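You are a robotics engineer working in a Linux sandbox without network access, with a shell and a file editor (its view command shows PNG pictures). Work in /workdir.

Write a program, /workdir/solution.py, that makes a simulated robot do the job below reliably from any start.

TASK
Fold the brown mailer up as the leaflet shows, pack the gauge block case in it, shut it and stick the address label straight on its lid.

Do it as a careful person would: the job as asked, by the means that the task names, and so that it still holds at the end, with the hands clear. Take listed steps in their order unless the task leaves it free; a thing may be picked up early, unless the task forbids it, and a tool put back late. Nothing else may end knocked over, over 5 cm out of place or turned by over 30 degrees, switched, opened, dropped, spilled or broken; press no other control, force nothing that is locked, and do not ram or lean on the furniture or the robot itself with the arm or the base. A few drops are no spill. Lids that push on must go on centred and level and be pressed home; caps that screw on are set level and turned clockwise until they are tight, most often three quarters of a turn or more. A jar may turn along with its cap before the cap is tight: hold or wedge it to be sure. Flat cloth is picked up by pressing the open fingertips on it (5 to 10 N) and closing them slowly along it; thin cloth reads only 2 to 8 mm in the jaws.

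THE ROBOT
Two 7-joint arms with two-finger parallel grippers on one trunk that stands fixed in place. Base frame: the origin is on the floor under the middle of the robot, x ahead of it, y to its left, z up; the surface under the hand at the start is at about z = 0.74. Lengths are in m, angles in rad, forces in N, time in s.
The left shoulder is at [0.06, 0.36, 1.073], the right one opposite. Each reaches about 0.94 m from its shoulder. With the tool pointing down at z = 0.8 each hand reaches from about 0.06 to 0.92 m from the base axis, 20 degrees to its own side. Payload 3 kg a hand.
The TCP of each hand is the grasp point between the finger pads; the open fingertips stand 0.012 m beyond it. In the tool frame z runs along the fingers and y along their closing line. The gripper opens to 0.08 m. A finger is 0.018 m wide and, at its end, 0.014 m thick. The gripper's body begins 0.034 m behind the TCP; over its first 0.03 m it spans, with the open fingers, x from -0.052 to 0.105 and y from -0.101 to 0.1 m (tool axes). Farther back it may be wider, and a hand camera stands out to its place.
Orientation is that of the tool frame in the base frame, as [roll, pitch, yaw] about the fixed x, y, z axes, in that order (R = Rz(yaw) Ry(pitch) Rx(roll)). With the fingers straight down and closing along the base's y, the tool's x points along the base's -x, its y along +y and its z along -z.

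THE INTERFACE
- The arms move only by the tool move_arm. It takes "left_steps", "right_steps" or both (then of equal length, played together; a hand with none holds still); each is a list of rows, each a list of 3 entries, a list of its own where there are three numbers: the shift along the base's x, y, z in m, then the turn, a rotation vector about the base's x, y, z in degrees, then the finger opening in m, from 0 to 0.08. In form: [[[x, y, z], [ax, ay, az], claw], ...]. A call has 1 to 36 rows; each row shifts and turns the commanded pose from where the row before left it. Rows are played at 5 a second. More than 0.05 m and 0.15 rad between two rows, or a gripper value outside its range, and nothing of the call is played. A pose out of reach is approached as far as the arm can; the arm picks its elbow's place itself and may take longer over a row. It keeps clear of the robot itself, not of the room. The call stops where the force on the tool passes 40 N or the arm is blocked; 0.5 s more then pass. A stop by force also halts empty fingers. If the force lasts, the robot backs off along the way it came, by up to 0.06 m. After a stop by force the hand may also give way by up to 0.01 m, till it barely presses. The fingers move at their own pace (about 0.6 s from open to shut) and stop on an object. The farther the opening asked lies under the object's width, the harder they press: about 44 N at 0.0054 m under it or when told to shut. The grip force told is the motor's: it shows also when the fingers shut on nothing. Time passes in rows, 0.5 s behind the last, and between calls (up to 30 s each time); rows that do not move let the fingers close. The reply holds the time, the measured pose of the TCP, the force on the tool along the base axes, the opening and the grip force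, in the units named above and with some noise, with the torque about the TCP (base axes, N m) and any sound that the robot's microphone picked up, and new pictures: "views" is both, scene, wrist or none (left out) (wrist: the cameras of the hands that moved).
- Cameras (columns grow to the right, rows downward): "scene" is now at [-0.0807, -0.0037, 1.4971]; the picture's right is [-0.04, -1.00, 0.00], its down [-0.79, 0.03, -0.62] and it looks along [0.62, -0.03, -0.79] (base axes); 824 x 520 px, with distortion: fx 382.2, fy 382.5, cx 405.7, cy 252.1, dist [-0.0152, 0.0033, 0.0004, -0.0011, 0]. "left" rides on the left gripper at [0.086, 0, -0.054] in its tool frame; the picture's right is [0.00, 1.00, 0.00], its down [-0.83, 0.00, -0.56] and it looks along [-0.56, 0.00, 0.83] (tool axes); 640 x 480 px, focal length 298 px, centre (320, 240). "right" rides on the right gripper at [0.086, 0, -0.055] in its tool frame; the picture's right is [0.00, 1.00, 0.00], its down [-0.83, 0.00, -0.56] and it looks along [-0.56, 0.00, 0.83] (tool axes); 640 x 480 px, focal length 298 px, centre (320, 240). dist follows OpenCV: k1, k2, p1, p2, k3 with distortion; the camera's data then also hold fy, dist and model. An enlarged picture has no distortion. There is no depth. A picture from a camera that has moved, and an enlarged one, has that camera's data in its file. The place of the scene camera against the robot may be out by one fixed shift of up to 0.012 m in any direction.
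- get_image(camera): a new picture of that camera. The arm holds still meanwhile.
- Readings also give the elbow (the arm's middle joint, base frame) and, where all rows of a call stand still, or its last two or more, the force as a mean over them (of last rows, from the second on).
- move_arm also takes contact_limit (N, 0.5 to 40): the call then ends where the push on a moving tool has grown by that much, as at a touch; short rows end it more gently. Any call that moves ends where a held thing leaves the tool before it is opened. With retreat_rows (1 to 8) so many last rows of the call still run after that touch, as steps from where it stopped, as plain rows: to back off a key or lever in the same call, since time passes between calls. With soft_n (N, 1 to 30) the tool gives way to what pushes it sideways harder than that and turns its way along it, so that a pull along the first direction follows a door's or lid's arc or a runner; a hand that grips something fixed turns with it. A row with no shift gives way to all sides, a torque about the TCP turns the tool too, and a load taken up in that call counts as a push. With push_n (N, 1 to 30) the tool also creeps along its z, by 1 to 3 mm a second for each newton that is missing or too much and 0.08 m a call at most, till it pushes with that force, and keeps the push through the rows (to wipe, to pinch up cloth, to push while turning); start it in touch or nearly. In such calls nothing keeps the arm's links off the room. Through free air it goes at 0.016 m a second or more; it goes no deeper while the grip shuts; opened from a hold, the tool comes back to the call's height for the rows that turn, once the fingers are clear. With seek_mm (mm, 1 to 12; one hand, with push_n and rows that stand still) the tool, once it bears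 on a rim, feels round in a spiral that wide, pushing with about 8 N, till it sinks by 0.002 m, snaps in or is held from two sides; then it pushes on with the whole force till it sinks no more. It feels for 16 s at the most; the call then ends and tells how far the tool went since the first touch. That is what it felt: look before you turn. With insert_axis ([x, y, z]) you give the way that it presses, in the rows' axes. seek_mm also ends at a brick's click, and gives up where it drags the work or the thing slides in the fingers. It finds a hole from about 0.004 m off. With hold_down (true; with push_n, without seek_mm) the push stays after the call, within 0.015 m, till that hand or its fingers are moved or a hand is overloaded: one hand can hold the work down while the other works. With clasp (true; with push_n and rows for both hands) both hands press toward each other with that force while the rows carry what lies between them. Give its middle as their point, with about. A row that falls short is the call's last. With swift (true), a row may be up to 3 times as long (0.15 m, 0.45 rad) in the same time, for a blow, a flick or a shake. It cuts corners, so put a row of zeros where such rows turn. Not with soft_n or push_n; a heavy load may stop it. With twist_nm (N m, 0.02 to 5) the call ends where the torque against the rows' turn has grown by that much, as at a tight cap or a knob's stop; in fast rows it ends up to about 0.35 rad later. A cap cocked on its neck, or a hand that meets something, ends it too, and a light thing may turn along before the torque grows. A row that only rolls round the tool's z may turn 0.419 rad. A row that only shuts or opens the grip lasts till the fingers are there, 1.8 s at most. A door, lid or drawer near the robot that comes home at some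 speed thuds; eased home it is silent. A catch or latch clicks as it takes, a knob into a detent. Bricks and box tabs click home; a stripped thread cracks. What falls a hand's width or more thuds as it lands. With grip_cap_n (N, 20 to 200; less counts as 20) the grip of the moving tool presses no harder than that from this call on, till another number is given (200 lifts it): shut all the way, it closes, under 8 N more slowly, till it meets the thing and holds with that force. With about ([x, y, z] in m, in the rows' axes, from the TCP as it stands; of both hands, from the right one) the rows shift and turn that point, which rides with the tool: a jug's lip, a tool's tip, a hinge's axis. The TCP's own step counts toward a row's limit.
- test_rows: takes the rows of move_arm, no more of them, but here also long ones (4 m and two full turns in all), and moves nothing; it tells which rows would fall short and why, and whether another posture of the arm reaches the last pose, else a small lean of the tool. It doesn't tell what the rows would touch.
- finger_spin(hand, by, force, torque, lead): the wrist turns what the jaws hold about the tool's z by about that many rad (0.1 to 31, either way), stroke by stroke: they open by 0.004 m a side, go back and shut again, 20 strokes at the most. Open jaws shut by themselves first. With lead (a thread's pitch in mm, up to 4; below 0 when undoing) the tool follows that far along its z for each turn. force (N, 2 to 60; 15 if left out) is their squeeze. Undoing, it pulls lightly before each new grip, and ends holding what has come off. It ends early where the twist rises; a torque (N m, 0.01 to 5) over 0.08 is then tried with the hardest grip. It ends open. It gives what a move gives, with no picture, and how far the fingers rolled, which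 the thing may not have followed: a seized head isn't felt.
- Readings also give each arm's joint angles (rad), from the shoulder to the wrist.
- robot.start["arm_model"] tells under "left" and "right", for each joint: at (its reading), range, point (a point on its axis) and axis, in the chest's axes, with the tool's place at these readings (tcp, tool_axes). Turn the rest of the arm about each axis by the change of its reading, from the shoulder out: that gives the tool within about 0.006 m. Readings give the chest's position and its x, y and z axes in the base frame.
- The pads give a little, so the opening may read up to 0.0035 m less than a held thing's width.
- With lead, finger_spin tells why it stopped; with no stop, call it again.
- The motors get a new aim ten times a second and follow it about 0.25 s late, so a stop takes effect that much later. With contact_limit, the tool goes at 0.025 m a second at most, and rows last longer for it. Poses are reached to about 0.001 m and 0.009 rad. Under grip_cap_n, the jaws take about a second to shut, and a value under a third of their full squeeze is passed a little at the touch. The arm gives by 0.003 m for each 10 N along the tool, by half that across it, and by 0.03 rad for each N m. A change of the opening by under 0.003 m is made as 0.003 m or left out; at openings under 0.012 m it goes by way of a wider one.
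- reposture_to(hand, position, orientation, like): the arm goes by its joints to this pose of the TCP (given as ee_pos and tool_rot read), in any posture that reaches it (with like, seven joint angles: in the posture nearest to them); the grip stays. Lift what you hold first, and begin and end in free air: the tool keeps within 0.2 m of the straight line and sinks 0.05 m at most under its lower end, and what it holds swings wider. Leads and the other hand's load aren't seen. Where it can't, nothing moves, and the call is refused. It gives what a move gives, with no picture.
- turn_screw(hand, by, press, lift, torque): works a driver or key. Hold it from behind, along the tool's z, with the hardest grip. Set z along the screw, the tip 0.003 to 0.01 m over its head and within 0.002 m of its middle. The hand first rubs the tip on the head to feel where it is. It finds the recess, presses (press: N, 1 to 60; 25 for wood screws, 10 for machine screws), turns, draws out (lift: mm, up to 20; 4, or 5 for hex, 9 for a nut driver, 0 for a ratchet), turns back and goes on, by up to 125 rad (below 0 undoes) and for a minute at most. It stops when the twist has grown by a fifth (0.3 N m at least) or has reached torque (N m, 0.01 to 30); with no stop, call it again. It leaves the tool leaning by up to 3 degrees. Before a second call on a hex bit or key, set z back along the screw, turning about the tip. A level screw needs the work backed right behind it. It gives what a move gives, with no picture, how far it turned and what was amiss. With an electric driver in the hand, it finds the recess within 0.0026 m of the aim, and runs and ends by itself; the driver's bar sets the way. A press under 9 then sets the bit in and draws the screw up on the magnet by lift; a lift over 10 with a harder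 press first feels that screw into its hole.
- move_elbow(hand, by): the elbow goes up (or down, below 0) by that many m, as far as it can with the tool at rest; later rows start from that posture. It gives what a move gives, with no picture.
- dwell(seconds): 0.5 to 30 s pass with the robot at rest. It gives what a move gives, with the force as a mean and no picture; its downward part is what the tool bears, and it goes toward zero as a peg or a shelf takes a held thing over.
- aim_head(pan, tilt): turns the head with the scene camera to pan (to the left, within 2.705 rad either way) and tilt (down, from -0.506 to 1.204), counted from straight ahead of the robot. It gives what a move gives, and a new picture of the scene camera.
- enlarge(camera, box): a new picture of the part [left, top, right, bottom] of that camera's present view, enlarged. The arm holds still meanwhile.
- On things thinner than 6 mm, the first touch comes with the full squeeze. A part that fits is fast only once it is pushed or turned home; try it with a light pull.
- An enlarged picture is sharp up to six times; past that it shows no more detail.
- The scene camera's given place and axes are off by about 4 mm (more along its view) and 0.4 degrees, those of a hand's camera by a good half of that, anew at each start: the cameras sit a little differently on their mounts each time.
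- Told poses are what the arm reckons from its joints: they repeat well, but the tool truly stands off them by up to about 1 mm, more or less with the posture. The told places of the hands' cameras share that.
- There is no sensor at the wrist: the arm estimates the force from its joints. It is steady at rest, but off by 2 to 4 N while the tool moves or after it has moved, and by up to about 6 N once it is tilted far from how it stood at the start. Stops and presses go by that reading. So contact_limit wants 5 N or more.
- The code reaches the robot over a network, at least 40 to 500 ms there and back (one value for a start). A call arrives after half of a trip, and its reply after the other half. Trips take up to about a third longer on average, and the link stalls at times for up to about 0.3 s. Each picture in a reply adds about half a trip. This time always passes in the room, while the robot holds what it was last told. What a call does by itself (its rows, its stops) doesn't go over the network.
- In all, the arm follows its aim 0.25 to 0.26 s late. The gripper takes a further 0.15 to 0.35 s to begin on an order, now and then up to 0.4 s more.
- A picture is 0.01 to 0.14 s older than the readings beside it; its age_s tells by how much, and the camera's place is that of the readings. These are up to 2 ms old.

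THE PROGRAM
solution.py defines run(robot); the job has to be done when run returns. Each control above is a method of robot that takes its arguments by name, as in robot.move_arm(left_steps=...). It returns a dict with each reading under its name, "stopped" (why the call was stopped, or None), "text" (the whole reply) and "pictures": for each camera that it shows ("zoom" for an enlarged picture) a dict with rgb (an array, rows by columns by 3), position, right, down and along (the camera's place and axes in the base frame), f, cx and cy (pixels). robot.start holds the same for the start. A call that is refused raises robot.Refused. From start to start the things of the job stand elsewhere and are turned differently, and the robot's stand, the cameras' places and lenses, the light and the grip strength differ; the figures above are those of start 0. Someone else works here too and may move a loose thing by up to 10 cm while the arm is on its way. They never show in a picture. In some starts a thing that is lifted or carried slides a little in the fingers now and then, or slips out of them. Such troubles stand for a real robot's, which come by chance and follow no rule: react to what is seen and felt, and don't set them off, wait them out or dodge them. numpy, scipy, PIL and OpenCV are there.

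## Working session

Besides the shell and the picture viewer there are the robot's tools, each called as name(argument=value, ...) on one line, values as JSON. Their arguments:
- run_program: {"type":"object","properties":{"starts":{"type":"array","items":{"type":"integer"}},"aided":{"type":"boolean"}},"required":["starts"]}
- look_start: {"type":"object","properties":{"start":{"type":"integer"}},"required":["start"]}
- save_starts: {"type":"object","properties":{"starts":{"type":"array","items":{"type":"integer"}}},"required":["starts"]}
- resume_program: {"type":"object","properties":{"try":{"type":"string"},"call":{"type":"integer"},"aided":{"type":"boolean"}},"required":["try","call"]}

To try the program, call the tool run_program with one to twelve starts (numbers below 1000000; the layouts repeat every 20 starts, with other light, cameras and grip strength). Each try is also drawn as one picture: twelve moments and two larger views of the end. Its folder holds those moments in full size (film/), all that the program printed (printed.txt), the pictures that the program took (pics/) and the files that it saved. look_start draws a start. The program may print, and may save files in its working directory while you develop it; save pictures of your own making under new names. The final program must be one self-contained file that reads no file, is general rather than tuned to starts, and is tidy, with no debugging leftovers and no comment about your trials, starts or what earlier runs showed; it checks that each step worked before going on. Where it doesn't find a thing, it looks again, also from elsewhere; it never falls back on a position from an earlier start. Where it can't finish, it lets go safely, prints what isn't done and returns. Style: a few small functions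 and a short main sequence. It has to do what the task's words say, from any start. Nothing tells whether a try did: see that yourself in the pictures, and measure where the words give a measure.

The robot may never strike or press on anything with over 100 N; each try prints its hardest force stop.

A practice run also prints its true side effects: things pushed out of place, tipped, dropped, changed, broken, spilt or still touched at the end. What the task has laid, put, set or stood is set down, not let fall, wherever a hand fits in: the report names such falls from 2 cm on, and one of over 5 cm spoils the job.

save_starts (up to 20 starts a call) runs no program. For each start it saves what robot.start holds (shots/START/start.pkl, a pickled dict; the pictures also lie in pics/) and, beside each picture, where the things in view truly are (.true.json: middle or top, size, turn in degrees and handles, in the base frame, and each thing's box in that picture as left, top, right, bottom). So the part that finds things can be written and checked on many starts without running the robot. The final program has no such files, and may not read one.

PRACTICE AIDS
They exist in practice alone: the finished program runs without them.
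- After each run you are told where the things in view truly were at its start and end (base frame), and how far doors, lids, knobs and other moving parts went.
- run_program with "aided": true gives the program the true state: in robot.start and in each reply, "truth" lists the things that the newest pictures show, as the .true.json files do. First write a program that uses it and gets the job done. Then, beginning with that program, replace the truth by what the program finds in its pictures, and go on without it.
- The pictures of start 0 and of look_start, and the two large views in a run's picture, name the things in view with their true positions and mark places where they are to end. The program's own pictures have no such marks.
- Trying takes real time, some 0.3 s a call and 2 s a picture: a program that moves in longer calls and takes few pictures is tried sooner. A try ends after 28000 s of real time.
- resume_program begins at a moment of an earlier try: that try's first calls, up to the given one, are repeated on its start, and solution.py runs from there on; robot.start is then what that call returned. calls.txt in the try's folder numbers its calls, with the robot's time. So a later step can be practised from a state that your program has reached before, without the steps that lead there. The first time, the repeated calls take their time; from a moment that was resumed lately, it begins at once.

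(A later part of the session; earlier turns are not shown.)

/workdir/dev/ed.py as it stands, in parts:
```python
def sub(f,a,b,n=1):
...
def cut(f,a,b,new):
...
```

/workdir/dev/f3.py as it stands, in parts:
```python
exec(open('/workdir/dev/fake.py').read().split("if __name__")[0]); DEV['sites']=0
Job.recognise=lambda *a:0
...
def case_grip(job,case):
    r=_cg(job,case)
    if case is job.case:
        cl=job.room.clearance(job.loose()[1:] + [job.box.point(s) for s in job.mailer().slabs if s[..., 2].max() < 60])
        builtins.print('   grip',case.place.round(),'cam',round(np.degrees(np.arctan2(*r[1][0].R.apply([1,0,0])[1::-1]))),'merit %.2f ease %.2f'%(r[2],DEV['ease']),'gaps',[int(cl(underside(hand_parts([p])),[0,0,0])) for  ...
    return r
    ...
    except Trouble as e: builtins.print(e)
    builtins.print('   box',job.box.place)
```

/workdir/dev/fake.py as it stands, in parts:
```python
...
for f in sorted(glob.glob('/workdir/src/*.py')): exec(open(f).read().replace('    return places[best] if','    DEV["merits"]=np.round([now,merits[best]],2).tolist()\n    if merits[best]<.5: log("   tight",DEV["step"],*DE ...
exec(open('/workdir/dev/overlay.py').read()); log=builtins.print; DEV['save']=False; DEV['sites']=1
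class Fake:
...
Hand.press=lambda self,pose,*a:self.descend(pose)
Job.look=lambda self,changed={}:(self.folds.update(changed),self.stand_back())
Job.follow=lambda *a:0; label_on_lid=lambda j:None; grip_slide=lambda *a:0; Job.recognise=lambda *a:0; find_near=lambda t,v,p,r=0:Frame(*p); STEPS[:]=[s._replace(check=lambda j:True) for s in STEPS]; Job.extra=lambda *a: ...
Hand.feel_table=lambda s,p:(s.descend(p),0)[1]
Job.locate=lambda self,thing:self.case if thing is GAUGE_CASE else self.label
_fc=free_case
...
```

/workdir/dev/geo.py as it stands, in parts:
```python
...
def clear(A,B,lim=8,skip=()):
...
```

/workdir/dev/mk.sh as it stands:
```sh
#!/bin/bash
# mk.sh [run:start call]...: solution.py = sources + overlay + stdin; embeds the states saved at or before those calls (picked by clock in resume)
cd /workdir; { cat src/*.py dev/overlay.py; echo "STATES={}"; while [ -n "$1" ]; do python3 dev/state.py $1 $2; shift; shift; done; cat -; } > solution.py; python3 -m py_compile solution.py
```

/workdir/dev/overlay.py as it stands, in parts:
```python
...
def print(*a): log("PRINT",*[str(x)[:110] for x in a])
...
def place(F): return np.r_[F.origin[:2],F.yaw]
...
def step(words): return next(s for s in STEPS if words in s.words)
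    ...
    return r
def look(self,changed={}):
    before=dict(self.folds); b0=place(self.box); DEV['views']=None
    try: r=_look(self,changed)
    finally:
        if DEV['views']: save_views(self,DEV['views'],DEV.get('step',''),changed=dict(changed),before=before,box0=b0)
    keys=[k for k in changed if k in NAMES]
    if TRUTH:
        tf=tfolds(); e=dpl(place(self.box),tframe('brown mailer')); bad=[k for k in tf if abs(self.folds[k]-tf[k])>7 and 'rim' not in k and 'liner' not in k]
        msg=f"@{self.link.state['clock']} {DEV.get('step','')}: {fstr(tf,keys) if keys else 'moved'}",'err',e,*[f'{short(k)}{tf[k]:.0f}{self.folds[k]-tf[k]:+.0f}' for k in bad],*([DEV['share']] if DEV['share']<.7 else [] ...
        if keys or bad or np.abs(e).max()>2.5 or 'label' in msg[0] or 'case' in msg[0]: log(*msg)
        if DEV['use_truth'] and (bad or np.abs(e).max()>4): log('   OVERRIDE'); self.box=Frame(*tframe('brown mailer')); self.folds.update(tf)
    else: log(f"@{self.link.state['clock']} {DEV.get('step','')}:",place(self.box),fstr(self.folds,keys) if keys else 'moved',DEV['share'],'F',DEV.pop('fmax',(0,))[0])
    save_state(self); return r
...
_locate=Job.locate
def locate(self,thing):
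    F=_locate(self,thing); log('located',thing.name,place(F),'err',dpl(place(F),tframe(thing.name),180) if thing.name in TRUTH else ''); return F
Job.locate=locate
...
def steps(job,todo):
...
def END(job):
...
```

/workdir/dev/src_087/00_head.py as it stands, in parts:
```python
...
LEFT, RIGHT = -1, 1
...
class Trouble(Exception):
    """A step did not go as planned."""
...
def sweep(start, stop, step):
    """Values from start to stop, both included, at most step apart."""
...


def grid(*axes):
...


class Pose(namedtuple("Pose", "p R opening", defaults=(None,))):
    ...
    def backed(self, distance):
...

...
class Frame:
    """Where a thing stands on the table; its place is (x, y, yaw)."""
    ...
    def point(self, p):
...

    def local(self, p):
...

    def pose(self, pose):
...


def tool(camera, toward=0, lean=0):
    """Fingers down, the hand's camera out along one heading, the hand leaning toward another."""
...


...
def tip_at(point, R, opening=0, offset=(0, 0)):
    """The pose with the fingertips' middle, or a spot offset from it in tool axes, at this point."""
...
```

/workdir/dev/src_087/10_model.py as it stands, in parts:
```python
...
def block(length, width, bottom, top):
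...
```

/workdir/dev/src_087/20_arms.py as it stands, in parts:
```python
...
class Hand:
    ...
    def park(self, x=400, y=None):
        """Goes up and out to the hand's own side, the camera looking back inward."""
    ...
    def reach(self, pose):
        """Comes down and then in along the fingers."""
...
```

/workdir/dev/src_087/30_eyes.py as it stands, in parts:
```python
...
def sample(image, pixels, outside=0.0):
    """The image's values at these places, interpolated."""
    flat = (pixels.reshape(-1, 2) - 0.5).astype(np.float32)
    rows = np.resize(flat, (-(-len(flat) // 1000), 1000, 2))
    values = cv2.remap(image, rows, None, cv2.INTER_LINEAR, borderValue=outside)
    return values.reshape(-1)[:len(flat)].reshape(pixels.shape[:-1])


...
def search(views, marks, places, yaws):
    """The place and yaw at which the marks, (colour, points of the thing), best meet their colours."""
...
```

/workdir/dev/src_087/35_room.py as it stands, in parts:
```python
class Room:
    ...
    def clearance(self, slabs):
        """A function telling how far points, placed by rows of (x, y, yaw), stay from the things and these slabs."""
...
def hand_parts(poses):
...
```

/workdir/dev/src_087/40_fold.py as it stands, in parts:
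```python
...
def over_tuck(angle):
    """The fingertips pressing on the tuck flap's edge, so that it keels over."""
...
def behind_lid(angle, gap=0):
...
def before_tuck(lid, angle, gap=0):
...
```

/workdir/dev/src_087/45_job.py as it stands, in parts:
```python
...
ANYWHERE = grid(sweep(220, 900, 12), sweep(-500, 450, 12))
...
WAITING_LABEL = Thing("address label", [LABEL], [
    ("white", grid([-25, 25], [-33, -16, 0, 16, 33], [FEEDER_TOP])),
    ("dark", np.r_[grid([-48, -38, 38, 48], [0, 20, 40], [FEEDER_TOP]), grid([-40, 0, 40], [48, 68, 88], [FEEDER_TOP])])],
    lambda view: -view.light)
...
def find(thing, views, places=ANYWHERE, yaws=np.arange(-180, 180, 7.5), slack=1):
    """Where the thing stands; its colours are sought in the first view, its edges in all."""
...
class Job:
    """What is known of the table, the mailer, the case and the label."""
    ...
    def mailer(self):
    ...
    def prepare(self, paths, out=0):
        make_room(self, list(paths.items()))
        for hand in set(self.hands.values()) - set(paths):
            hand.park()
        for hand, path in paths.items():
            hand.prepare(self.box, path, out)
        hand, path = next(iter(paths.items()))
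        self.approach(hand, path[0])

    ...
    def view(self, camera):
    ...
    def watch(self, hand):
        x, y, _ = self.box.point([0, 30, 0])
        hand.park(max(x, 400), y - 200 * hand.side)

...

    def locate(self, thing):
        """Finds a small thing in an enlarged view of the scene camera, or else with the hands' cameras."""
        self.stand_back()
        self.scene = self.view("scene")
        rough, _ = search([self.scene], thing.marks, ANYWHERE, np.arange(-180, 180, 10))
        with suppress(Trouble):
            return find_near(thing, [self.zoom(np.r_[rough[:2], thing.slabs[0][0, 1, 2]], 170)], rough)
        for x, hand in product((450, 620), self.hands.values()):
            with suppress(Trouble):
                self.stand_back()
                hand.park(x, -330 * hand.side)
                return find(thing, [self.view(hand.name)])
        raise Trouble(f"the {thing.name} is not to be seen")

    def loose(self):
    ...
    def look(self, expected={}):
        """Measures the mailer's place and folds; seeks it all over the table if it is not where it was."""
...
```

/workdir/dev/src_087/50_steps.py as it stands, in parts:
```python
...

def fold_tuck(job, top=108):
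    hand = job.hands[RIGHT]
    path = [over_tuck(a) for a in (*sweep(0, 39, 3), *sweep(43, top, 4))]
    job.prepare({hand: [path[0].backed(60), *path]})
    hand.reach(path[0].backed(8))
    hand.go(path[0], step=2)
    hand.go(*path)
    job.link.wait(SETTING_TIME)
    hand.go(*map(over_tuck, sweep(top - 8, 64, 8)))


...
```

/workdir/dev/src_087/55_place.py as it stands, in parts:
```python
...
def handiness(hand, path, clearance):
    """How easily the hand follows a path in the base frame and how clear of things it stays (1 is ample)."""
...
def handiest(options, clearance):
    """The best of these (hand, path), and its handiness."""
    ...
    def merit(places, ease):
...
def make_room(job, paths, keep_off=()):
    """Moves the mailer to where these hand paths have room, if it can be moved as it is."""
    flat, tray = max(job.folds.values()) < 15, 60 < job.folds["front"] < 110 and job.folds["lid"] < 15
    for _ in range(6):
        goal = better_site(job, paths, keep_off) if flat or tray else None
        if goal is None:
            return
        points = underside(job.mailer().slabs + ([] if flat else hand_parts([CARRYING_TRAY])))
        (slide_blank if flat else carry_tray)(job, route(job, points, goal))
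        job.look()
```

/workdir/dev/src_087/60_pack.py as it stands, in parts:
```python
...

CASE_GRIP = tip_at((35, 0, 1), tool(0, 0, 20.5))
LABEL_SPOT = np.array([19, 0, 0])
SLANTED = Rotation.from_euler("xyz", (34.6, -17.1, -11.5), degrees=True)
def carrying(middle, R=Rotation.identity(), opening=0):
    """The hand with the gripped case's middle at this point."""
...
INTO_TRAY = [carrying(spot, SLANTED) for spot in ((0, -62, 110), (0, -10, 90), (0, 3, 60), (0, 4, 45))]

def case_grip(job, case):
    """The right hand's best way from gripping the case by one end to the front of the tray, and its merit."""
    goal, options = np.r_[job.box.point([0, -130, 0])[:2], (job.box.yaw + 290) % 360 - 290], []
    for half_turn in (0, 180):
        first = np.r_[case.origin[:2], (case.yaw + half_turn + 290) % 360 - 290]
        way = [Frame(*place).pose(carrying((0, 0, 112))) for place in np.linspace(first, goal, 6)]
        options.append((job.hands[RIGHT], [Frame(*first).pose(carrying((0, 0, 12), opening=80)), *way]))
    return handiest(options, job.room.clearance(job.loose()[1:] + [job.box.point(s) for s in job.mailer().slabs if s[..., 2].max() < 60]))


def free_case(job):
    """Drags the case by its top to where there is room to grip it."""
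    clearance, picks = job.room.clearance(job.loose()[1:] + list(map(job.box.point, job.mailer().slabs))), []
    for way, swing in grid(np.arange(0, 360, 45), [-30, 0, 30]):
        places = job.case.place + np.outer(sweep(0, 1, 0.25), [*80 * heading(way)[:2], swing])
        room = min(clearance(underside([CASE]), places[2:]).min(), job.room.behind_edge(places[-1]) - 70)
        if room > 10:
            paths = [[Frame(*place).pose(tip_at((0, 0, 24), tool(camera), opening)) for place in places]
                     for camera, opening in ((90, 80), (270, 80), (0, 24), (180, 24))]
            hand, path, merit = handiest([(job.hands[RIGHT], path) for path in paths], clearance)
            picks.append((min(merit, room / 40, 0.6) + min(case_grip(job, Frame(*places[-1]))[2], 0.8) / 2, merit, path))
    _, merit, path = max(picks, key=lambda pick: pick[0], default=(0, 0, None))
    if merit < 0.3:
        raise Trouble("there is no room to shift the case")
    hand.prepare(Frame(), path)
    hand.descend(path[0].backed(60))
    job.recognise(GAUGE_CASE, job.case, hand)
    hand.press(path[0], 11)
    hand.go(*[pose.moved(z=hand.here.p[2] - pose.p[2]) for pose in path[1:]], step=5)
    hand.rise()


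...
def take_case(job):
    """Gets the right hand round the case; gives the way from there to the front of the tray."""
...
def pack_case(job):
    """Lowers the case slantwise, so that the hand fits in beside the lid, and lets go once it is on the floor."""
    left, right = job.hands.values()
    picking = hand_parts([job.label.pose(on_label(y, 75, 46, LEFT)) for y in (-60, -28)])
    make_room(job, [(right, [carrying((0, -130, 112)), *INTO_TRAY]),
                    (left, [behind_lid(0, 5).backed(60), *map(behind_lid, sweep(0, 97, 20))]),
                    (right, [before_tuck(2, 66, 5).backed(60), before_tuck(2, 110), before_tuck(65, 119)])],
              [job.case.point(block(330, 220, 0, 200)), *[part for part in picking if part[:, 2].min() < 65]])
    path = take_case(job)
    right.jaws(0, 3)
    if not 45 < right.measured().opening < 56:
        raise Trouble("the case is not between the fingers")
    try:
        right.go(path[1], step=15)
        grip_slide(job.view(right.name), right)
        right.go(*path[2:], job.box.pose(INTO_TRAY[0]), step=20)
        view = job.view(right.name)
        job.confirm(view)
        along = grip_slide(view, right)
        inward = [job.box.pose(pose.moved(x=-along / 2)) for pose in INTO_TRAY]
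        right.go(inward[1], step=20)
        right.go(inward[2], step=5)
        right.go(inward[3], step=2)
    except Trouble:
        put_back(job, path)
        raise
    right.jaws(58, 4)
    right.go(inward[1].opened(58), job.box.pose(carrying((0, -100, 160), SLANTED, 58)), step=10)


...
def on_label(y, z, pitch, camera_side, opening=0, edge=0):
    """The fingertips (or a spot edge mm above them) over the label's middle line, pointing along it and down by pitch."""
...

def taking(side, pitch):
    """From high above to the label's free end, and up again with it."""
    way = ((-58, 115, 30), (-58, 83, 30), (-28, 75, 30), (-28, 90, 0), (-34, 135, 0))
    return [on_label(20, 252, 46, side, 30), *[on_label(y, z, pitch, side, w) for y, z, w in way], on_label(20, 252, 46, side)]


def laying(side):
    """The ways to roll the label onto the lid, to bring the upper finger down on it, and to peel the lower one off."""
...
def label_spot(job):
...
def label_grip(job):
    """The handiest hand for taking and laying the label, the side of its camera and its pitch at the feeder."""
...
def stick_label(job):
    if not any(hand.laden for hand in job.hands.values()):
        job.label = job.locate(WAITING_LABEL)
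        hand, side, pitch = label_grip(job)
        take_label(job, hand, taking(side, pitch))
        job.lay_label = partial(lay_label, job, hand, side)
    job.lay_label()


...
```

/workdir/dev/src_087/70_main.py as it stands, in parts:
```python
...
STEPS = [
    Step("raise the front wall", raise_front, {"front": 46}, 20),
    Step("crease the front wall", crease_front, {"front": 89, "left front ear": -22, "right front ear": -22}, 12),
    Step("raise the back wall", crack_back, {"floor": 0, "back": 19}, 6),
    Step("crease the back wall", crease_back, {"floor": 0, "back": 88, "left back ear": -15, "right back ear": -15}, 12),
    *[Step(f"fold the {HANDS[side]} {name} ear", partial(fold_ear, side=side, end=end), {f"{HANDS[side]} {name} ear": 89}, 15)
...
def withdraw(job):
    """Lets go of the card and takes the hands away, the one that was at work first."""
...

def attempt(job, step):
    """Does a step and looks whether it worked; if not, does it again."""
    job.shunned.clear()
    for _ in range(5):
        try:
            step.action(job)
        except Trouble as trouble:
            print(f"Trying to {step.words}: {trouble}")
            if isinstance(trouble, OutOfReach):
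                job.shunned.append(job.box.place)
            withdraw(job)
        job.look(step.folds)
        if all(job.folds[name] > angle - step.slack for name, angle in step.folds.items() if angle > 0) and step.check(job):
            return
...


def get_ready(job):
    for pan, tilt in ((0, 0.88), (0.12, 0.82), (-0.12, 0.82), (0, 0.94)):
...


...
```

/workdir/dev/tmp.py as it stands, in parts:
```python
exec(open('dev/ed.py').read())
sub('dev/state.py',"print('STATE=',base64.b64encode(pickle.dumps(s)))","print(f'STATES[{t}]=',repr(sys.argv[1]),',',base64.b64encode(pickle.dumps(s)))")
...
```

```bash
cd /workdir; python3 - <<'E'
exec(open('dev/ed.py').read())
# 1 case route
cut('src/60_pack.py','def case_grip','def free_case','''def case_grip(job, case):
    """The right hand's best way from gripping the case by one end, round the lid, to the front of the tray, and its merit."""
    x, y, _ = job.box.local(case.origin)
    spots = job.box.point([(np.clip(x, -220, 220), min(y, -110), 0), (0, -130, 0)])[:, :2]
    options = []
    for half_turn in (0, 180):
        yaws = np.interp([0, 0.7, 1], [0, 1], (np.array([case.yaw + half_turn, job.box.yaw]) + 290) % 360 - 290)
        first, corner, last = np.c_[[case.origin[:2], *spots], yaws]
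        places = [*np.linspace(first, corner, 5), *np.linspace(corner, last, 4)[1:]]
        way = [Frame(*place).pose(carrying((0, 0, CARRYING_HEIGHT))) for place in places]
        options.append((job.hands[RIGHT], [Frame(*first).pose(carrying((0, 0, 12), opening=80)), *way]))
    return handiest(options, round_case(job))


def round_case(job):
    return job.room.clearance(job.loose()[1:] + list(map(job.box.point, job.mailer().slabs)))


''')
sub('src/60_pack.py','''job.room.clearance(job.loose()[1:] + list(map(job.box.point, job.mailer().slabs))), []''','round_case(job), []')
sub('src/60_pack.py','CASE_GRIP = tip_at((35, 0, 1), tool(0, 0, 20.5))\n','CASE_GRIP, CARRYING_HEIGHT = tip_at((35, 0, 1), tool(0, 0, 20.5)), 128\n')
cut('src/60_pack.py','    left, right = job.hands.values()\n    picking','    path = take_case(job)','''    right = job.hands[RIGHT]
    make_room(job, [(right, [carrying((0, -130, CARRYING_HEIGHT)), *INTO_TRAY]), *closing_paths(job)],
              [job.case.point(block(330, 220, 0, 200)), *round_feeder(job)])
''')
sub('src/60_pack.py','def taking(side','''def round_feeder(job):
    """The room that a hand needs at the label."""
    parts = hand_parts([job.label.pose(on_label(y, 75, 46, LEFT)) for y in (-60, -28)])
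    return [part for part in parts if part[:, 2].min() < 65]


def taking(side''')
# 2 tuck
cut('src/50_steps.py','def fold_tuck','    hand.reach(path[0].backed(8))','''def closing_paths(job):
    """Roughly where the hands go to fold the tuck flap and shut the lid."""
    left, right = job.hands.values()
    return [(right, [over_tuck(0).backed(60), *map(over_tuck, sweep(0, 108, 18))]),
            (left, [behind_lid(0, 5).backed(60), *map(behind_lid, sweep(0, 97, 20))]),
            (right, [before_tuck(2, 66, 5).backed(60), before_tuck(2, 110), before_tuck(65, 119)])]


def fold_tuck(job, top=108):
    """Once this flap is folded the mailer cannot be carried, so it is first put where it can also be shut."""
    hand = job.hands[RIGHT]
    path = [over_tuck(a) for a in (*sweep(0, 39, 3), *sweep(43, top, 4))]
    make_room(job, closing_paths(job), round_feeder(job))
    job.take_up({hand: [path[0].backed(60), *path]})
''')
sub('src/45_job.py','''        make_room(self, list(paths.items()))
''','''        make_room(self, list(paths.items()))
        self.take_up(paths, out)

    def take_up(self, paths, out=0):
        """Brings these hands over the starts of their paths, and any other hand out of the way."""
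''')
sub('src/55_place.py','''    flat, tray = max(job.folds.values()) < 15, 60 < job.folds["front"] < 110 and job.folds["lid"] < 15
''','''    flat = max(job.folds.values()) < 15
    tray = 60 < job.folds["front"] < 110 and max(job.folds["lid"], job.folds["tuck"]) < 15
''')
# 3 robustness
sub('src/30_eyes.py','(-(-len(flat) // 1000), 1000, 2)','(len(flat) // 1000 + 1, 1000, 2)')
sub('src/45_job.py','''        hand.park(max(x, 400), y - 200 * hand.side)''','''        hand.park(np.clip(x, 400, 700), -hand.side * np.clip(200 - hand.side * y, -60, 520))''')
cut('src/70_main.py','def attempt','def get_ready','''def went_through(job, words, action):
    """Whether the action ran to its end; if not, the hands are taken away."""
    try:
        action(job)
        return True
    except Trouble as trouble:
        print(f"Trying to {words}: {trouble}")
        if isinstance(trouble, OutOfReach):
            job.shunned.append(job.box.place)
        withdraw(job)
        return False


def attempt(job, step):
    """Does a step and looks whether it worked; if not, does it again."""
    job.shunned.clear()
    for _ in range(5):
        went_through(job, step.words, step.action)
        if not any(went_through(job, "find the mailer", partial(Job.look, expected=step.folds)) for _ in range(2)):
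            raise Trouble("the mailer is not to be seen")
        if all(job.folds[name] > angle - step.slack for name, angle in step.folds.items() if angle > 0) and step.check(job):
            return
    raise Trouble(f"every try to {step.words} failed")


''')
# 5 locate near
sub('src/45_job.py','''    def locate(self, thing):
        """Finds a small thing in an enlarged view of the scene camera, or else with the hands' cameras."""''','''    def locate(self, thing, places=ANYWHERE):
        """Finds a small thing in an enlarged view of the scene camera, or else with the hands' cameras."""''')
sub('src/45_job.py','search([self.scene], thing.marks, ANYWHERE,','search([self.scene], thing.marks, places,')
sub('src/45_job.py','return find(thing, [self.view(hand.name)])','return find(thing, [self.view(hand.name)], places)')
sub('src/60_pack.py','job.label = job.locate(WAITING_LABEL)','job.label = job.locate(WAITING_LABEL, job.label.place[:2] + grid(*[sweep(-132, 132, 12)] * 2))')
sub('dev/overlay.py','def locate(self,thing):\n    F=_locate(self,thing)','def locate(self,thing,*a):\n    F=_locate(self,thing,*a)')
sub('dev/overlay.py','def look(self,changed={}):\n','def look(self,expected={}):\n    changed=expected\n')
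sub('dev/fake.py','Job.look=lambda self,changed={}:(self.folds.update(changed)','Job.look=lambda self,expected={}:(self.folds.update(expected)')
sub('dev/fake.py','Job.locate=lambda self,thing:','Job.locate=lambda self,thing,*a:')
sub('dev/f3.py','''job.room.clearance(job.loose()[1:] + [job.box.point(s) for s in job.mailer().slabs if s[..., 2].max() < 60])''','round_case(job)')
sub('dev/f3.py','for p in r[1][:4]])','for p in r[1]])')
sub('dev/f3.py','''    builtins.print('   box',job.box.place)''','''    builtins.print('   box',job.box.place); fold_tuck(job)
    cl=job.room.clearance([])
    h,s,p=label_grip(job); builtins.print('   box',job.box.place,'label',h.name,s,p,[round(handiness(h,list(map(f.pose,path)),cl),2) for f,path in ((job.label, taking(s, p)), (label_spot(job), sum(laying(s), [])))])''')
E
(python3 dev/f3.py 0 1 2 3 4 5 6 7 8 9 > /tmp/a.txt 2>&1 &  python3 dev/f3.py 10 11 12 13 14 15 16 17 18 19 > /tmp/b.txt 2>&1; wait); cat /tmp/a.txt /tmp/b.txt | grep -v calib | sed 's/  */ /g; s/\.\([] ]\)/\1/g' | cut -c1-150
```

```text
== 0 298.0
 tight pack case -0.5 0.44
 tight pack case 0.44 0.44
 grip [ 558 -265 -106] cam -106 merit -0.50 ease -2.59 gaps [-28, 68, 57, 51, 46, 41, 90, 91, 81]
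 dragged
 drag [80 0 0] -30 w 80 ease 1.28 cpu 6
 grip [ 638 -265 -136] cam 44 merit 1.00 ease 1.21 gaps [39, 42, 79, 100, 100, 78, 97, 78, 81]
 box [523 26.7 -76.3]
 box [483 -23.3 -76.3] label left -1 46 [1, np.float64(0.91)]
== 1 398.0
 grip [ 679 -288 -70] cam -70 merit -0.36 ease -0.46 gaps [-23, -14, -4, 4, 32, 43, 100, 89, 81]
 dragged
 drag [56.6 56.6 0 ] -30 w 80 ease 1.22 cpu 7
 grip [ 736 -231 -100] cam -100 merit 0.84 ease -0.93 gaps [19, 25, 28, 28, 33, 43, 100, 89, 81]
 box [493 -6.7 -76.3]
 box [493 -6.7 -76.3] label left -1 46 [1, np.float64(0.99)]
== 2 400.0
 grip [ 811 -262 168] cam 168 merit -0.25 ease -9.87 gaps [-9, -9, -19, -4, 4, 38, 100, 100, 85]
 dragged
 drag [ 0 80 0] 30 w 80 ease 0.61 cpu 6
 grip [ 811 -182 198] cam -162 merit 0.83 ease -12.51 gaps [35, 35, 23, 23, 18, 41, 86, 98, 85]
 box [525 60 -79.7]
 box [525 60 -79.7] label left -1 46 [1, 1]
== 3 298.0
 grip [ 638 -160 154] cam -26 merit 0.77 ease 0.77 gaps [32, 45, 100, 100, 52, 36, 76, 82, 85]
 box [413 76.7 -72.9]
 box [413 76.7 -72.9] label left -1 46 [np.float64(0.94), 1]
== 4 350.0
 grip [ 610 -372 55] cam 55 merit 0.90 ease 0.52 gaps [21, 21, 47, 88, 97, 100, 91, 77, 85]
 box [475 10 -79.7]
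 box [475 10 -79.7] label left -1 46 [1, 1]
== 5 346.0
 grip [ 575 -328 11] cam 11 merit 0.99 ease 0.69 gaps [62, 80, 100, 100, 100, 100, 100, 80, 83]
 box [481 -6.7 -72.9]
 box [481 -6.7 -72.9] label left -1 46 [1, np.float64(0.95)]
== 6 248.0
 grip [ 520 -303 168] cam -12 merit 0.76 ease 0.76 gaps [39, 100, 100, 100, 100, 100, 100, 82, 85]
 box [433 43.3 -76.3]
 box [433 43.3 -76.3] label left 1 46 [np.float64(0.69), 1]
== 7 398.0
 grip [ 733 -317 11] cam -169 merit 0.60 ease 0.60 gaps [14, 14, 71, 95, 100, 100, 100, 100, 81]
 box [483 26.7 -76.3]
 box [483 26.7 -76.3] label left -1 46 [1, 1]
== 8 246.0
 grip [ 532 -291 -147] cam 33 merit 0.87 ease 0.87 gaps [38, 63, 66, 90, 100, 61, 100, 80, 85]
 box [491 -40 -79.7]
 box [491 -40 -79.7] label left -1 46 [np.float64(0.8), np.float64(0.88)]
== 9 396.0
 grip [ 665 -314 -58] cam 122 merit 0.07 ease 0.07 gaps [95, 100, 100, 100, 100, 100, 100, 100, 81]
 dragged
 drag [56.6 56.6 0 ] 0 w 80 ease 1.23 cpu 7
 grip [ 722 -257 -58] cam -58 merit 1.00 ease 0.22 gaps [32, 42, 42, 47, 70, 92, 100, 83, 81]
 box [511 43.3 -79.7]
 box [511 43.3 -79.7] label left -1 46 [1, 1]
== 10 248.0
 grip [ 518 -189 150] cam -30 merit 1.00 ease 1.21 gaps [28, 71, 85, 85, 90, 95, 100, 84, 81]
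 box [533 60 -69.4]
 box [533 60 -69.4] label left -1 46 [np.float64(0.89), 1]
== 11 302.0
 grip [ 521 -216 39] cam 39 merit 0.16 ease 0.53 gaps [40, 57, 70, 90, 48, -4, 75, 75, 83]
 dragged
 drag [56.6 56.6 0 ] -30 w 80 ease 1.30 cpu 6
 grip [ 578 -159 9] cam 9 merit 0.85 ease 0.40 gaps [39, 47, 68, 84, 47, 19, 64, 78, 83]
 box [447 26.7 -72.9]
 box [447 26.7 -72.9] label left -1 46 [1, 1]
== 12 398.0
 grip [ 662 -272 170] cam 170 merit 0.67 ease 1.16 gaps [23, 25, 43, 47, 65, 92, 100, 100, 78]
 box [513 43.3 -79.7]
 box [513 43.3 -79.7] label left -1 46 [1, 1]
== 13 250.0
 grip [ 594 -193 -79] cam -79 merit 0.03 ease -0.99 gaps [-9, 97, 69, 53, 16, 19, 34, 89, 80]
 dragged
 drag [80 0 0] 30 w 80 ease 1.20 cpu 7
 grip [ 674 -193 -49] cam -49 merit 0.82 ease 0.04 gaps [71, 76, 94, 83, 43, 25, 45, 86, 80]
 box [445 76.7 -76.3]
 box [445 76.7 -76.3] label left 1 54 [np.float64(0.29), 1]
== 14 294.0
 grip [ 670 -329 71] cam -109 merit -0.03 ease -0.03 gaps [-4, -4, 9, 30, 57, 92, 100, 90, 81]
 dragged
 drag [-80 0 -0] -30 w 80 ease 1.20 cpu 8
 grip [ 590 -329 41] cam 41 merit 0.57 ease -0.19 gaps [47, 62, 90, 85, 90, 100, 91, 75, 81]
 box [464 -20 -90]
 box [464 -20 -90] label left -1 46 [1, 1]
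== 15 348.0
 grip [ 609 -285 -30] cam 150 merit 0.75 ease 0.75 gaps [33, 69, 48, 45, 45, 23, 52, 100, 85]
 box [503 -6.7 -72.9]
 box [503 -6.7 -72.9] label left -1 46 [1, np.float64(0.95)]
== 16 300.0
 grip [ 600 -144 31] cam 31 merit 0.16 ease 0.61 gaps [28, 28, 57, 68, 57, -4, 37, 68, 86]
 dragged
 drag [-80 0 0] -30 w 80 ease 1.25 cpu 8
 grip [ 520 -144 1] cam 1 merit 0.63 ease 0.47 gaps [34, 41, 56, 70, 20, 11, 41, 71, 86]
 box [455 43.3 -72.9]
 box [455 43.3 -72.9] label left -1 46 [np.float64(0.86), 1]
== 17 296.0
 grip [ 599 -235 111] cam -69 merit 1.00 ease 1.07 gaps [32, 100, 100, 85, 78, 52, 100, 91, 81]
 box [491 43.3 -76.3]
 box [491 43.3 -76.3] label left 1 54 [np.float64(0.76), 1]
== 18 352.0
 grip [ 590 -266 -172] cam 8 merit 0.16 ease 1.11 gaps [-4, 75, 66, 59, 13, 30, 59, 78, 85]
 dragged
 drag [80 0 0] 0 w 80 ease 0.95 cpu 5
 grip [ 670 -266 -172] cam 8 merit 0.85 ease 1.02 gaps [19, 30, 80, 68, 25, 30, 59, 78, 85]
 box [477 43.3 -76.3]
 box [477 43.3 -76.3] label left -1 46 [np.float64(0.93), 1]
== 19 398.0
 grip [ 643 -216 -71] cam -71 merit -0.52 ease -0.94 gaps [-28, 56, 13, -4, 4, -9, 41, 86, 81]
 dragged
 drag [80 0 -0] 30 w 80 ease 1.26 cpu 7
 grip [ 723 -216 -41] cam 139 merit 0.59 ease 0.59 gaps [57, 69, 68, 41, 18, 21, 95, 100, 81]
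 box [503 26.7 -76.3]
 box [503 26.7 -76.3] label left -1 46 [1, 1]
```

```bash
cd /workdir; python3 - <<'E'
exec(open('dev/ed.py').read())
cut('src/60_pack.py','    x, y, _ = job.box.local(case.origin)','        yaws =','''    (x, y, _), options = job.box.local(case.origin), []
    for half_turn, front in product((0, 180), (-110, -160)):
        spots = job.box.point([(np.clip(x, -220, 220), min(y, front), 0), (0, -130, 0)])[:, :2]
''')
sub('src/60_pack.py','[0, 0.7, 1]','[0, 0.8, 1]')
E
(python3 dev/f3.py 11 16 13  > /tmp/a.txt 2>&1 &  python3 dev/f3.py 18 19 2 > /tmp/b.txt 2>&1; wait); cat /tmp/a.txt /tmp/b.txt | grep -v calib | sed 's/  */ /g; s/\.\([] ]\)/\1/g' | cut -c1-150
dev/mk.sh <<'E'
def run(robot):
    job=Job(robot); get_ready(job); steps(job,STEPS); withdraw(job); END(job)
E
```

```text
== 11 302.0
 grip [ 521 -216 39] cam 39 merit 0.85 ease 0.20 gaps [40, 57, 71, 90, 34, 19, 57, 82, 83]
 box [447 26.7 -72.9]
 box [447 26.7 -72.9] label left -1 46 [1, 1]
== 16 300.0
 grip [ 600 -144 31] cam 31 merit 0.50 ease 0.26 gaps [28, 28, 53, 71, 6, -4, 6, 59, 86]
 dragged
 drag [ 0 80 0] 0 w 80 ease 1.30 cpu 11
 grip [600 -64 31] cam 31 merit 0.71 ease 0.24 gaps [25, 25, 33, 14, 33, 37, 62, 75, 86]
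 box [455 43.3 -72.9]
 box [455 43.3 -72.9] label left -1 46 [np.float64(0.86), 1]
== 13 250.0
 grip [ 594 -193 -79] cam -79 merit 0.03 ease -0.99 gaps [-9, 97, 69, 53, 16, 19, 34, 89, 80]
 dragged
 drag [ 0 80 0] 30 w 80 ease 1.23 cpu 11
 grip [ 594 -113 -49] cam -49 merit 0.82 ease -0.44 gaps [23, 25, 68, 88, 34, 30, 43, 86, 80]
 box [445 76.7 -76.3]
 box [445 76.7 -76.3] label left 1 54 [np.float64(0.29), 1]
== 18 352.0
 grip [ 590 -266 -172] cam 8 merit 0.16 ease 0.80 gaps [-4, 75, 66, 54, 9, 6, 52, 83, 85]
 dragged
 drag [56.6 56.6 0 ] 30 w 80 ease 0.95 cpu 8
 grip [ 647 -209 -142] cam 38 merit 0.83 ease 0.86 gaps [35, 35, 75, 100, 41, 18, 52, 83, 85]
 box [477 43.3 -76.3]
 box [477 43.3 -76.3] label left -1 46 [np.float64(0.93), 1]
== 19 398.0
 grip [ 643 -216 -71] cam -71 merit -0.52 ease -0.94 gaps [-28, 56, 13, -4, -4, -9, 39, 86, 81]
 dragged
 drag [80 0 -0] 30 w 80 ease 1.26 cpu 9
 grip [ 723 -216 -41] cam 139 merit 0.68 ease 0.28 gaps [57, 69, 73, 47, 37, 41, 77, 100, 81]
 box [503 26.7 -76.3]
 box [503 26.7 -76.3] label left -1 46 [1, 1]
== 2 400.0
 grip [ 811 -262 168] cam 168 merit -0.25 ease -9.87 gaps [-9, -9, -19, -9, 11, 39, 86, 98, 85]
 dragged
 drag [-56.6 56.6 0 ] 30 w 80 ease 0.62 cpu 10
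 grip [ 754 -205 198] cam -162 merit 0.57 ease -2.55 gaps [9, 9, 9, 9, 13, 34, 80, 98, 85]
 box [525 60 -79.7]
 box [525 60 -79.7] label left -1 46 [1, 1]
```

run_program(starts=[67,72,75,62,73,79,74,76,78,71,61,69], aided=true)

```text
start 67: the program crashed; ended at 85 s after 60 calls; force stops 0; side effects: none; picture: runs/088_start67/film.png
truly, at the start (base frame, m): brown mailer middle [0.562, -0.181, 0.741], turned -77.0 degrees; gauge block case middle [0.733, -0.317, 0.752], turned 11.0 degrees; brown mailer inside top [0.566, -0.18, 0.743], turned -77.0 degrees; address label middle [0.686, 0.148, 0.815], turned -104.0 degrees; label feeder middle [0.728, 0.138, 0.777], turned -104.0 degrees; square plug gauge middle [0.524, -0.507, 0.786], turned -90.0 degrees; small round plug gauge middle [0.58, -0.507, 0.786], turned -90.0 degrees; triangle plug gauge middle [0.636, -0.507, 0.786], turned -90.0 degrees; brown mailer right inner wall middle [0.599, -0.345, 0.741], turned to 0.0 degrees (shut 90.0, open 0.0); brown mailer right front ear middle [0.512, -0.302, 0.741], turned to -0.0 degrees (shut 90.0, open 0.0); brown mailer right wall top middle [0.593, -0.318, 0.741], turned to 0.0 degrees (shut 90.0, open 0.0); brown mailer left inner wall middle [0.525, -0.017, 0.741], turned to 0.0 degrees (shut 90.0, open 0.0); brown mailer right outer wall middle [0.587, -0.291, 0.741], turned to -0.0 degrees (shut 90.0, open 0.0); brown mailer left back ear middle [0.612, -0.059, 0.741], turned to 0.0 degrees (shut 90.0, open 0.0); brown mailer left lid wing middle [0.691, -0.055, 0.741], turned to 0.0 degrees (shut 90.0, open 0.0); brown mailer left wall top middle [0.531, -0.043, 0.741], turned to 0.0 degrees (shut 90.0, open 0.0)
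truly, at the end (base frame, m): brown mailer middle [0.562, -0.181, 0.741], turned -77.0 degrees; gauge block case middle [0.733, -0.317, 0.752], turned 11.0 degrees; brown mailer inside top [0.566, -0.18, 0.743], turned -77.0 degrees; address label middle [0.686, 0.148, 0.815], turned -104.0 degrees; square plug gauge middle [0.524, -0.507, 0.786], turned -90.0 degrees; small round plug gauge middle [0.58, -0.507, 0.786], turned -90.0 degrees; brown mailer left back ear middle [0.612, -0.059, 0.741], turned to 0.0 degrees (shut 90.0, open 0.0); brown mailer left lid wing middle [0.691, -0.055, 0.741], turned to 0.0 degrees (shut 90.0, open 0.0); brown mailer back wall middle [0.637, -0.164, 0.741], turned to -0.0 degrees (shut 90.0, open 0.0); brown mailer left outer wall middle [0.537, -0.071, 0.741], turned to -0.0 degrees (shut 90.0, open 0.0); brown mailer left wall top middle [0.531, -0.043, 0.741], turned to 0.0 degrees (shut 90.0, open 0.0); brown mailer lid middle [0.71, -0.147, 0.741], turned to -0.0 degrees (shut 90.0, open 0.0); brown mailer right front ear middle [0.512, -0.302, 0.741], turned to -0.0 degrees (shut 90.0, open 0.0); brown mailer left inner wall middle [0.525, -0.017, 0.741], turned to 0.0 degrees (shut 90.0, open 0.0); triangle plug gauge middle [0.636, -0.507, 0.786], turned -90.0 degrees; brown mailer tuck flap middle [0.78, -0.132, 0.741], turned to -0.0 degrees (shut 90.0, open 0.0)
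truly, parts that move: brown mailer right inner wall turns from 90 (shut) to 0 (open) degrees: 0 at the start, 0 to 0 on the way, 0 at the end; brown mailer right front ear turns from 90 (shut) to 0 (open) degrees: -0 at the start, -0 to -0 on the way, -0 at the end; brown mailer right wall top turns from 90 (shut) to 0 (open) degrees: 0 at the start, 0 to 0 on the way, 0 at the end; brown mailer left inner wall turns from 90 (shut) to 0 (open) degrees: 0 at the start, 0 to 0 on the way, 0 at the end; brown mailer right outer wall turns from 90 (shut) to 0 (open) degrees: -0 at the start, -0 to -0 on the way, -0 at the end; brown mailer left back ear turns from 90 (shut) to 0 (open) degrees: 0 at the start, 0 to 0 on the way, 0 at the end; brown mailer left lid wing turns from 90 (shut) to 0 (open) degrees: 0 at the start, 0 to 0 on the way, 0 at the end; brown mailer left wall top turns from 90 (shut) to 0 (open) degrees: 0 at the start, 0 to 0 on the way, 0 at the end
Traceback (most recent call last):
  File "solution.py", line 1863, in run
    job=Job(robot); get_ready(job); steps(job,STEPS); withdraw(job); END(job)
                    ~~~~~~~~~^^^^^
  File "solution.py", line 1660, in get_ready
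    raise Trouble("the mailer, the case and the label are not all to be seen")
<run_path>.Trouble: the mailer, the case and the label are not all to be seen

start 72: the program ran to its end; ended at 1568 s after 854 calls; force stops 1, the hardest at 40 N; side effects: none; picture: runs/088_start72/film.png
truly, at the start (base frame, m): brown mailer middle [0.544, -0.041, 0.741], turned -113.0 degrees; gauge block case middle [0.662, -0.272, 0.752], turned 170.0 degrees; brown mailer inside top [0.548, -0.042, 0.743], turned -113.0 degrees; address label middle [0.707, 0.174, 0.815], turned -107.0 degrees; small round plug gauge middle [0.58, -0.407, 0.786], turned -90.0 degrees; brown mailer left front ear middle [0.516, 0.088, 0.741], turned to -0.0 degrees (shut 90.0, open 0.0); brown mailer left inner wall middle [0.609, 0.114, 0.741], turned to 0.0 degrees (shut 90.0, open 0.0); triangle plug gauge middle [0.636, -0.407, 0.786], turned -90.0 degrees; brown mailer left wall top middle [0.599, 0.089, 0.741], turned to 0.0 degrees (shut 90.0, open 0.0); square plug gauge middle [0.524, -0.407, 0.786], turned -90.0 degrees; brown mailer left outer wall middle [0.588, 0.063, 0.741], turned to -0.0 degrees (shut 90.0, open 0.0); large round plug gauge middle [0.692, -0.407, 0.786], turned -90.0 degrees; brown mailer right lid wing middle [0.649, -0.187, 0.741], turned to 0.0 degrees (shut 90.0, open 0.0); brown mailer right back ear middle [0.572, -0.169, 0.741], turned to 0.0 degrees (shut 90.0, open 0.0); gauge holder middle [0.608, -0.407, 0.748], turned -90.0 degrees; brown mailer right inner wall middle [0.479, -0.196, 0.741], turned to 0.0 degrees (shut 90.0, open 0.0)
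truly, at the end (base frame, m): brown mailer middle [0.536, 0.083, 0.741], turned -74.0 degrees; address label middle [0.544, 0.064, 0.79], turned -74.0 degrees; square plug gauge middle [0.524, -0.407, 0.786], turned -90.0 degrees; small round plug gauge middle [0.58, -0.407, 0.786], turned -90.0 degrees; triangle plug gauge middle [0.636, -0.407, 0.786], turned -90.0 degrees; gauge holder middle [0.608, -0.407, 0.748], turned -90.0 degrees; brown mailer left wall top middle [0.513, 0.165, 0.791], turned to 85.7 degrees (shut 90.0, open 0.0); valve block middle [0.598, -0.562, 0.753], turned -90.0 degrees; large round plug gauge middle [0.692, -0.407, 0.786], turned -90.0 degrees; brown mailer left outer wall middle [0.512, 0.168, 0.766], turned to 89.4 degrees (shut 90.0, open 0.0); brown mailer left front ear middle [0.484, 0.157, 0.765], turned to 89.4 degrees (shut 90.0, open 0.0); brown mailer left inner wall middle [0.514, 0.162, 0.767], turned to 93.4 degrees (shut 90.0, open 0.0); brown mailer left lid wing middle [0.516, 0.156, 0.771], turned to 96.0 degrees (shut 90.0, open 0.0); brown mailer lid middle [0.537, 0.083, 0.788], turned to 91.5 degrees (shut 90.0, open 0.0)
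truly, parts that move: brown mailer left front ear turns from 90 (shut) to 0 (open) degrees: -0 at the start, -43.2 to 155.4 on the way, 89.4 at the end; brown mailer left inner wall turns from 90 (shut) to 0 (open) degrees: 0 at the start, 0 to 132.2 on the way, 93.4 at the end; brown mailer left wall top turns from 90 (shut) to 0 (open) degrees: 0 at the start, -0.7 to 88.2 on the way, 85.7 at the end; brown mailer left outer wall turns from 90 (shut) to 0 (open) degrees: -0 at the start, -0 to 90.6 on the way, 89.4 at the end; brown mailer right lid wing turns from 90 (shut) to 0 (open) degrees: 0 at the start, 0 to 157.4 on the way, 92.7 at the end; brown mailer right back ear turns from 90 (shut) to 0 (open) degrees: 0 at the start, -27.8 to 149.4 on the way, 89.4 at the end; brown mailer right inner wall turns from 90 (shut) to 0 (open) degrees: 0 at the start, 0 to 106.8 on the way, 98.7 at the end; brown mailer right wall top turns from 90 (shut) to 0 (open) degrees: 0 at the start, -0.6 to 87.7 on the way, 80.4 at the end

start 75: the program ran to its end; ended at 1359 s after 771 calls; force stops 0; side effects: none; picture: runs/088_start75/film.png
truly, at the start (base frame, m): brown mailer middle [0.492, 0.034, 0.741], turned -128.0 degrees; gauge block case middle [0.609, -0.285, 0.752], turned -30.0 degrees; brown mailer inside top [0.495, 0.032, 0.743], turned -128.0 degrees; address label middle [0.659, 0.164, 0.815], turned -76.0 degrees; brown mailer left front ear middle [0.499, 0.166, 0.741], turned to -0.0 degrees (shut 90.0, open 0.0); brown mailer left wall top middle [0.579, 0.145, 0.741], turned to 0.0 degrees (shut 90.0, open 0.0); brown mailer left inner wall middle [0.596, 0.166, 0.741], turned to 0.0 degrees (shut 90.0, open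 0.0); brown mailer left outer wall middle [0.562, 0.123, 0.741], turned to -0.0 degrees (shut 90.0, open 0.0); triangle plug gauge middle [0.586, -0.407, 0.786], turned -90.0 degrees; label feeder middle [0.701, 0.174, 0.777], turned -76.0 degrees; brown mailer right lid wing middle [0.554, -0.135, 0.741], turned to 0.0 degrees (shut 90.0, open 0.0); large round plug gauge middle [0.642, -0.407, 0.786], turned -90.0 degrees; brown mailer front wall middle [0.431, 0.082, 0.741], turned to 0.0 degrees (shut 90.0, open 0.0); small round plug gauge middle [0.53, -0.407, 0.786], turned -90.0 degrees; brown mailer tuck flap middle [0.668, -0.105, 0.741], turned to -0.0 degrees (shut 90.0, open 0.0); brown mailer left back ear middle [0.618, 0.072, 0.741], turned to 0.0 degrees (shut 90.0, open 0.0)
truly, at the end (base frame, m): brown mailer middle [0.616, 0.028, 0.741], turned -71.0 degrees; gauge block case middle [0.63, 0.026, 0.755], turned 102.0 degrees; brown mailer inside top [0.62, 0.029, 0.743], turned -71.0 degrees; address label middle [0.659, 0.164, 0.815], turned -76.0 degrees; square plug gauge middle [0.474, -0.407, 0.786], turned -90.0 degrees; small round plug gauge middle [0.53, -0.407, 0.786], turned -90.0 degrees; triangle plug gauge middle [0.586, -0.407, 0.786], turned -90.0 degrees; gauge holder middle [0.558, -0.407, 0.748], turned -90.0 degrees; large round plug gauge middle [0.642, -0.407, 0.786], turned -90.0 degrees; valve block middle [0.548, -0.562, 0.753], turned -90.0 degrees; brown mailer left lid wing middle [0.59, 0.099, 0.807], turned to 93.3 degrees (shut 90.0, open 0.0); brown mailer left wall top middle [0.588, 0.108, 0.791], turned to 85.5 degrees (shut 90.0, open 0.0)
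truly, parts that move: brown mailer left front ear turns from 90 (shut) to 0 (open) degrees: -0 at the start, -33.7 to 153.2 on the way, 89.4 at the end; brown mailer left wall top turns from 90 (shut) to 0 (open) degrees: 0 at the start, -0.7 to 87.6 on the way, 85.5 at the end; brown mailer left inner wall turns from 90 (shut) to 0 (open) degrees: 0 at the start, 0 to 131.1 on the way, 93.7 at the end; brown mailer left outer wall turns from 90 (shut) to 0 (open) degrees: -0 at the start, -0 to 90.6 on the way, 89.4 at the end; brown mailer right lid wing turns from 90 (shut) to 0 (open) degrees: 0 at the start, 0 to 158.9 on the way, 88.5 at the end; brown mailer front wall turns from 90 (shut) to 0 (open) degrees: 0 at the start, 0 to 148 on the way, 90.8 at the end; brown mailer tuck flap turns from 90 (shut) to 0 (open) degrees: -0 at the start, -0 to 109 on the way, 51.5 at the end; brown mailer left back ear turns from 90 (shut) to 0 (open) degrees: 0 at the start, -27.8 to 148.7 on the way, 89.4 at the end

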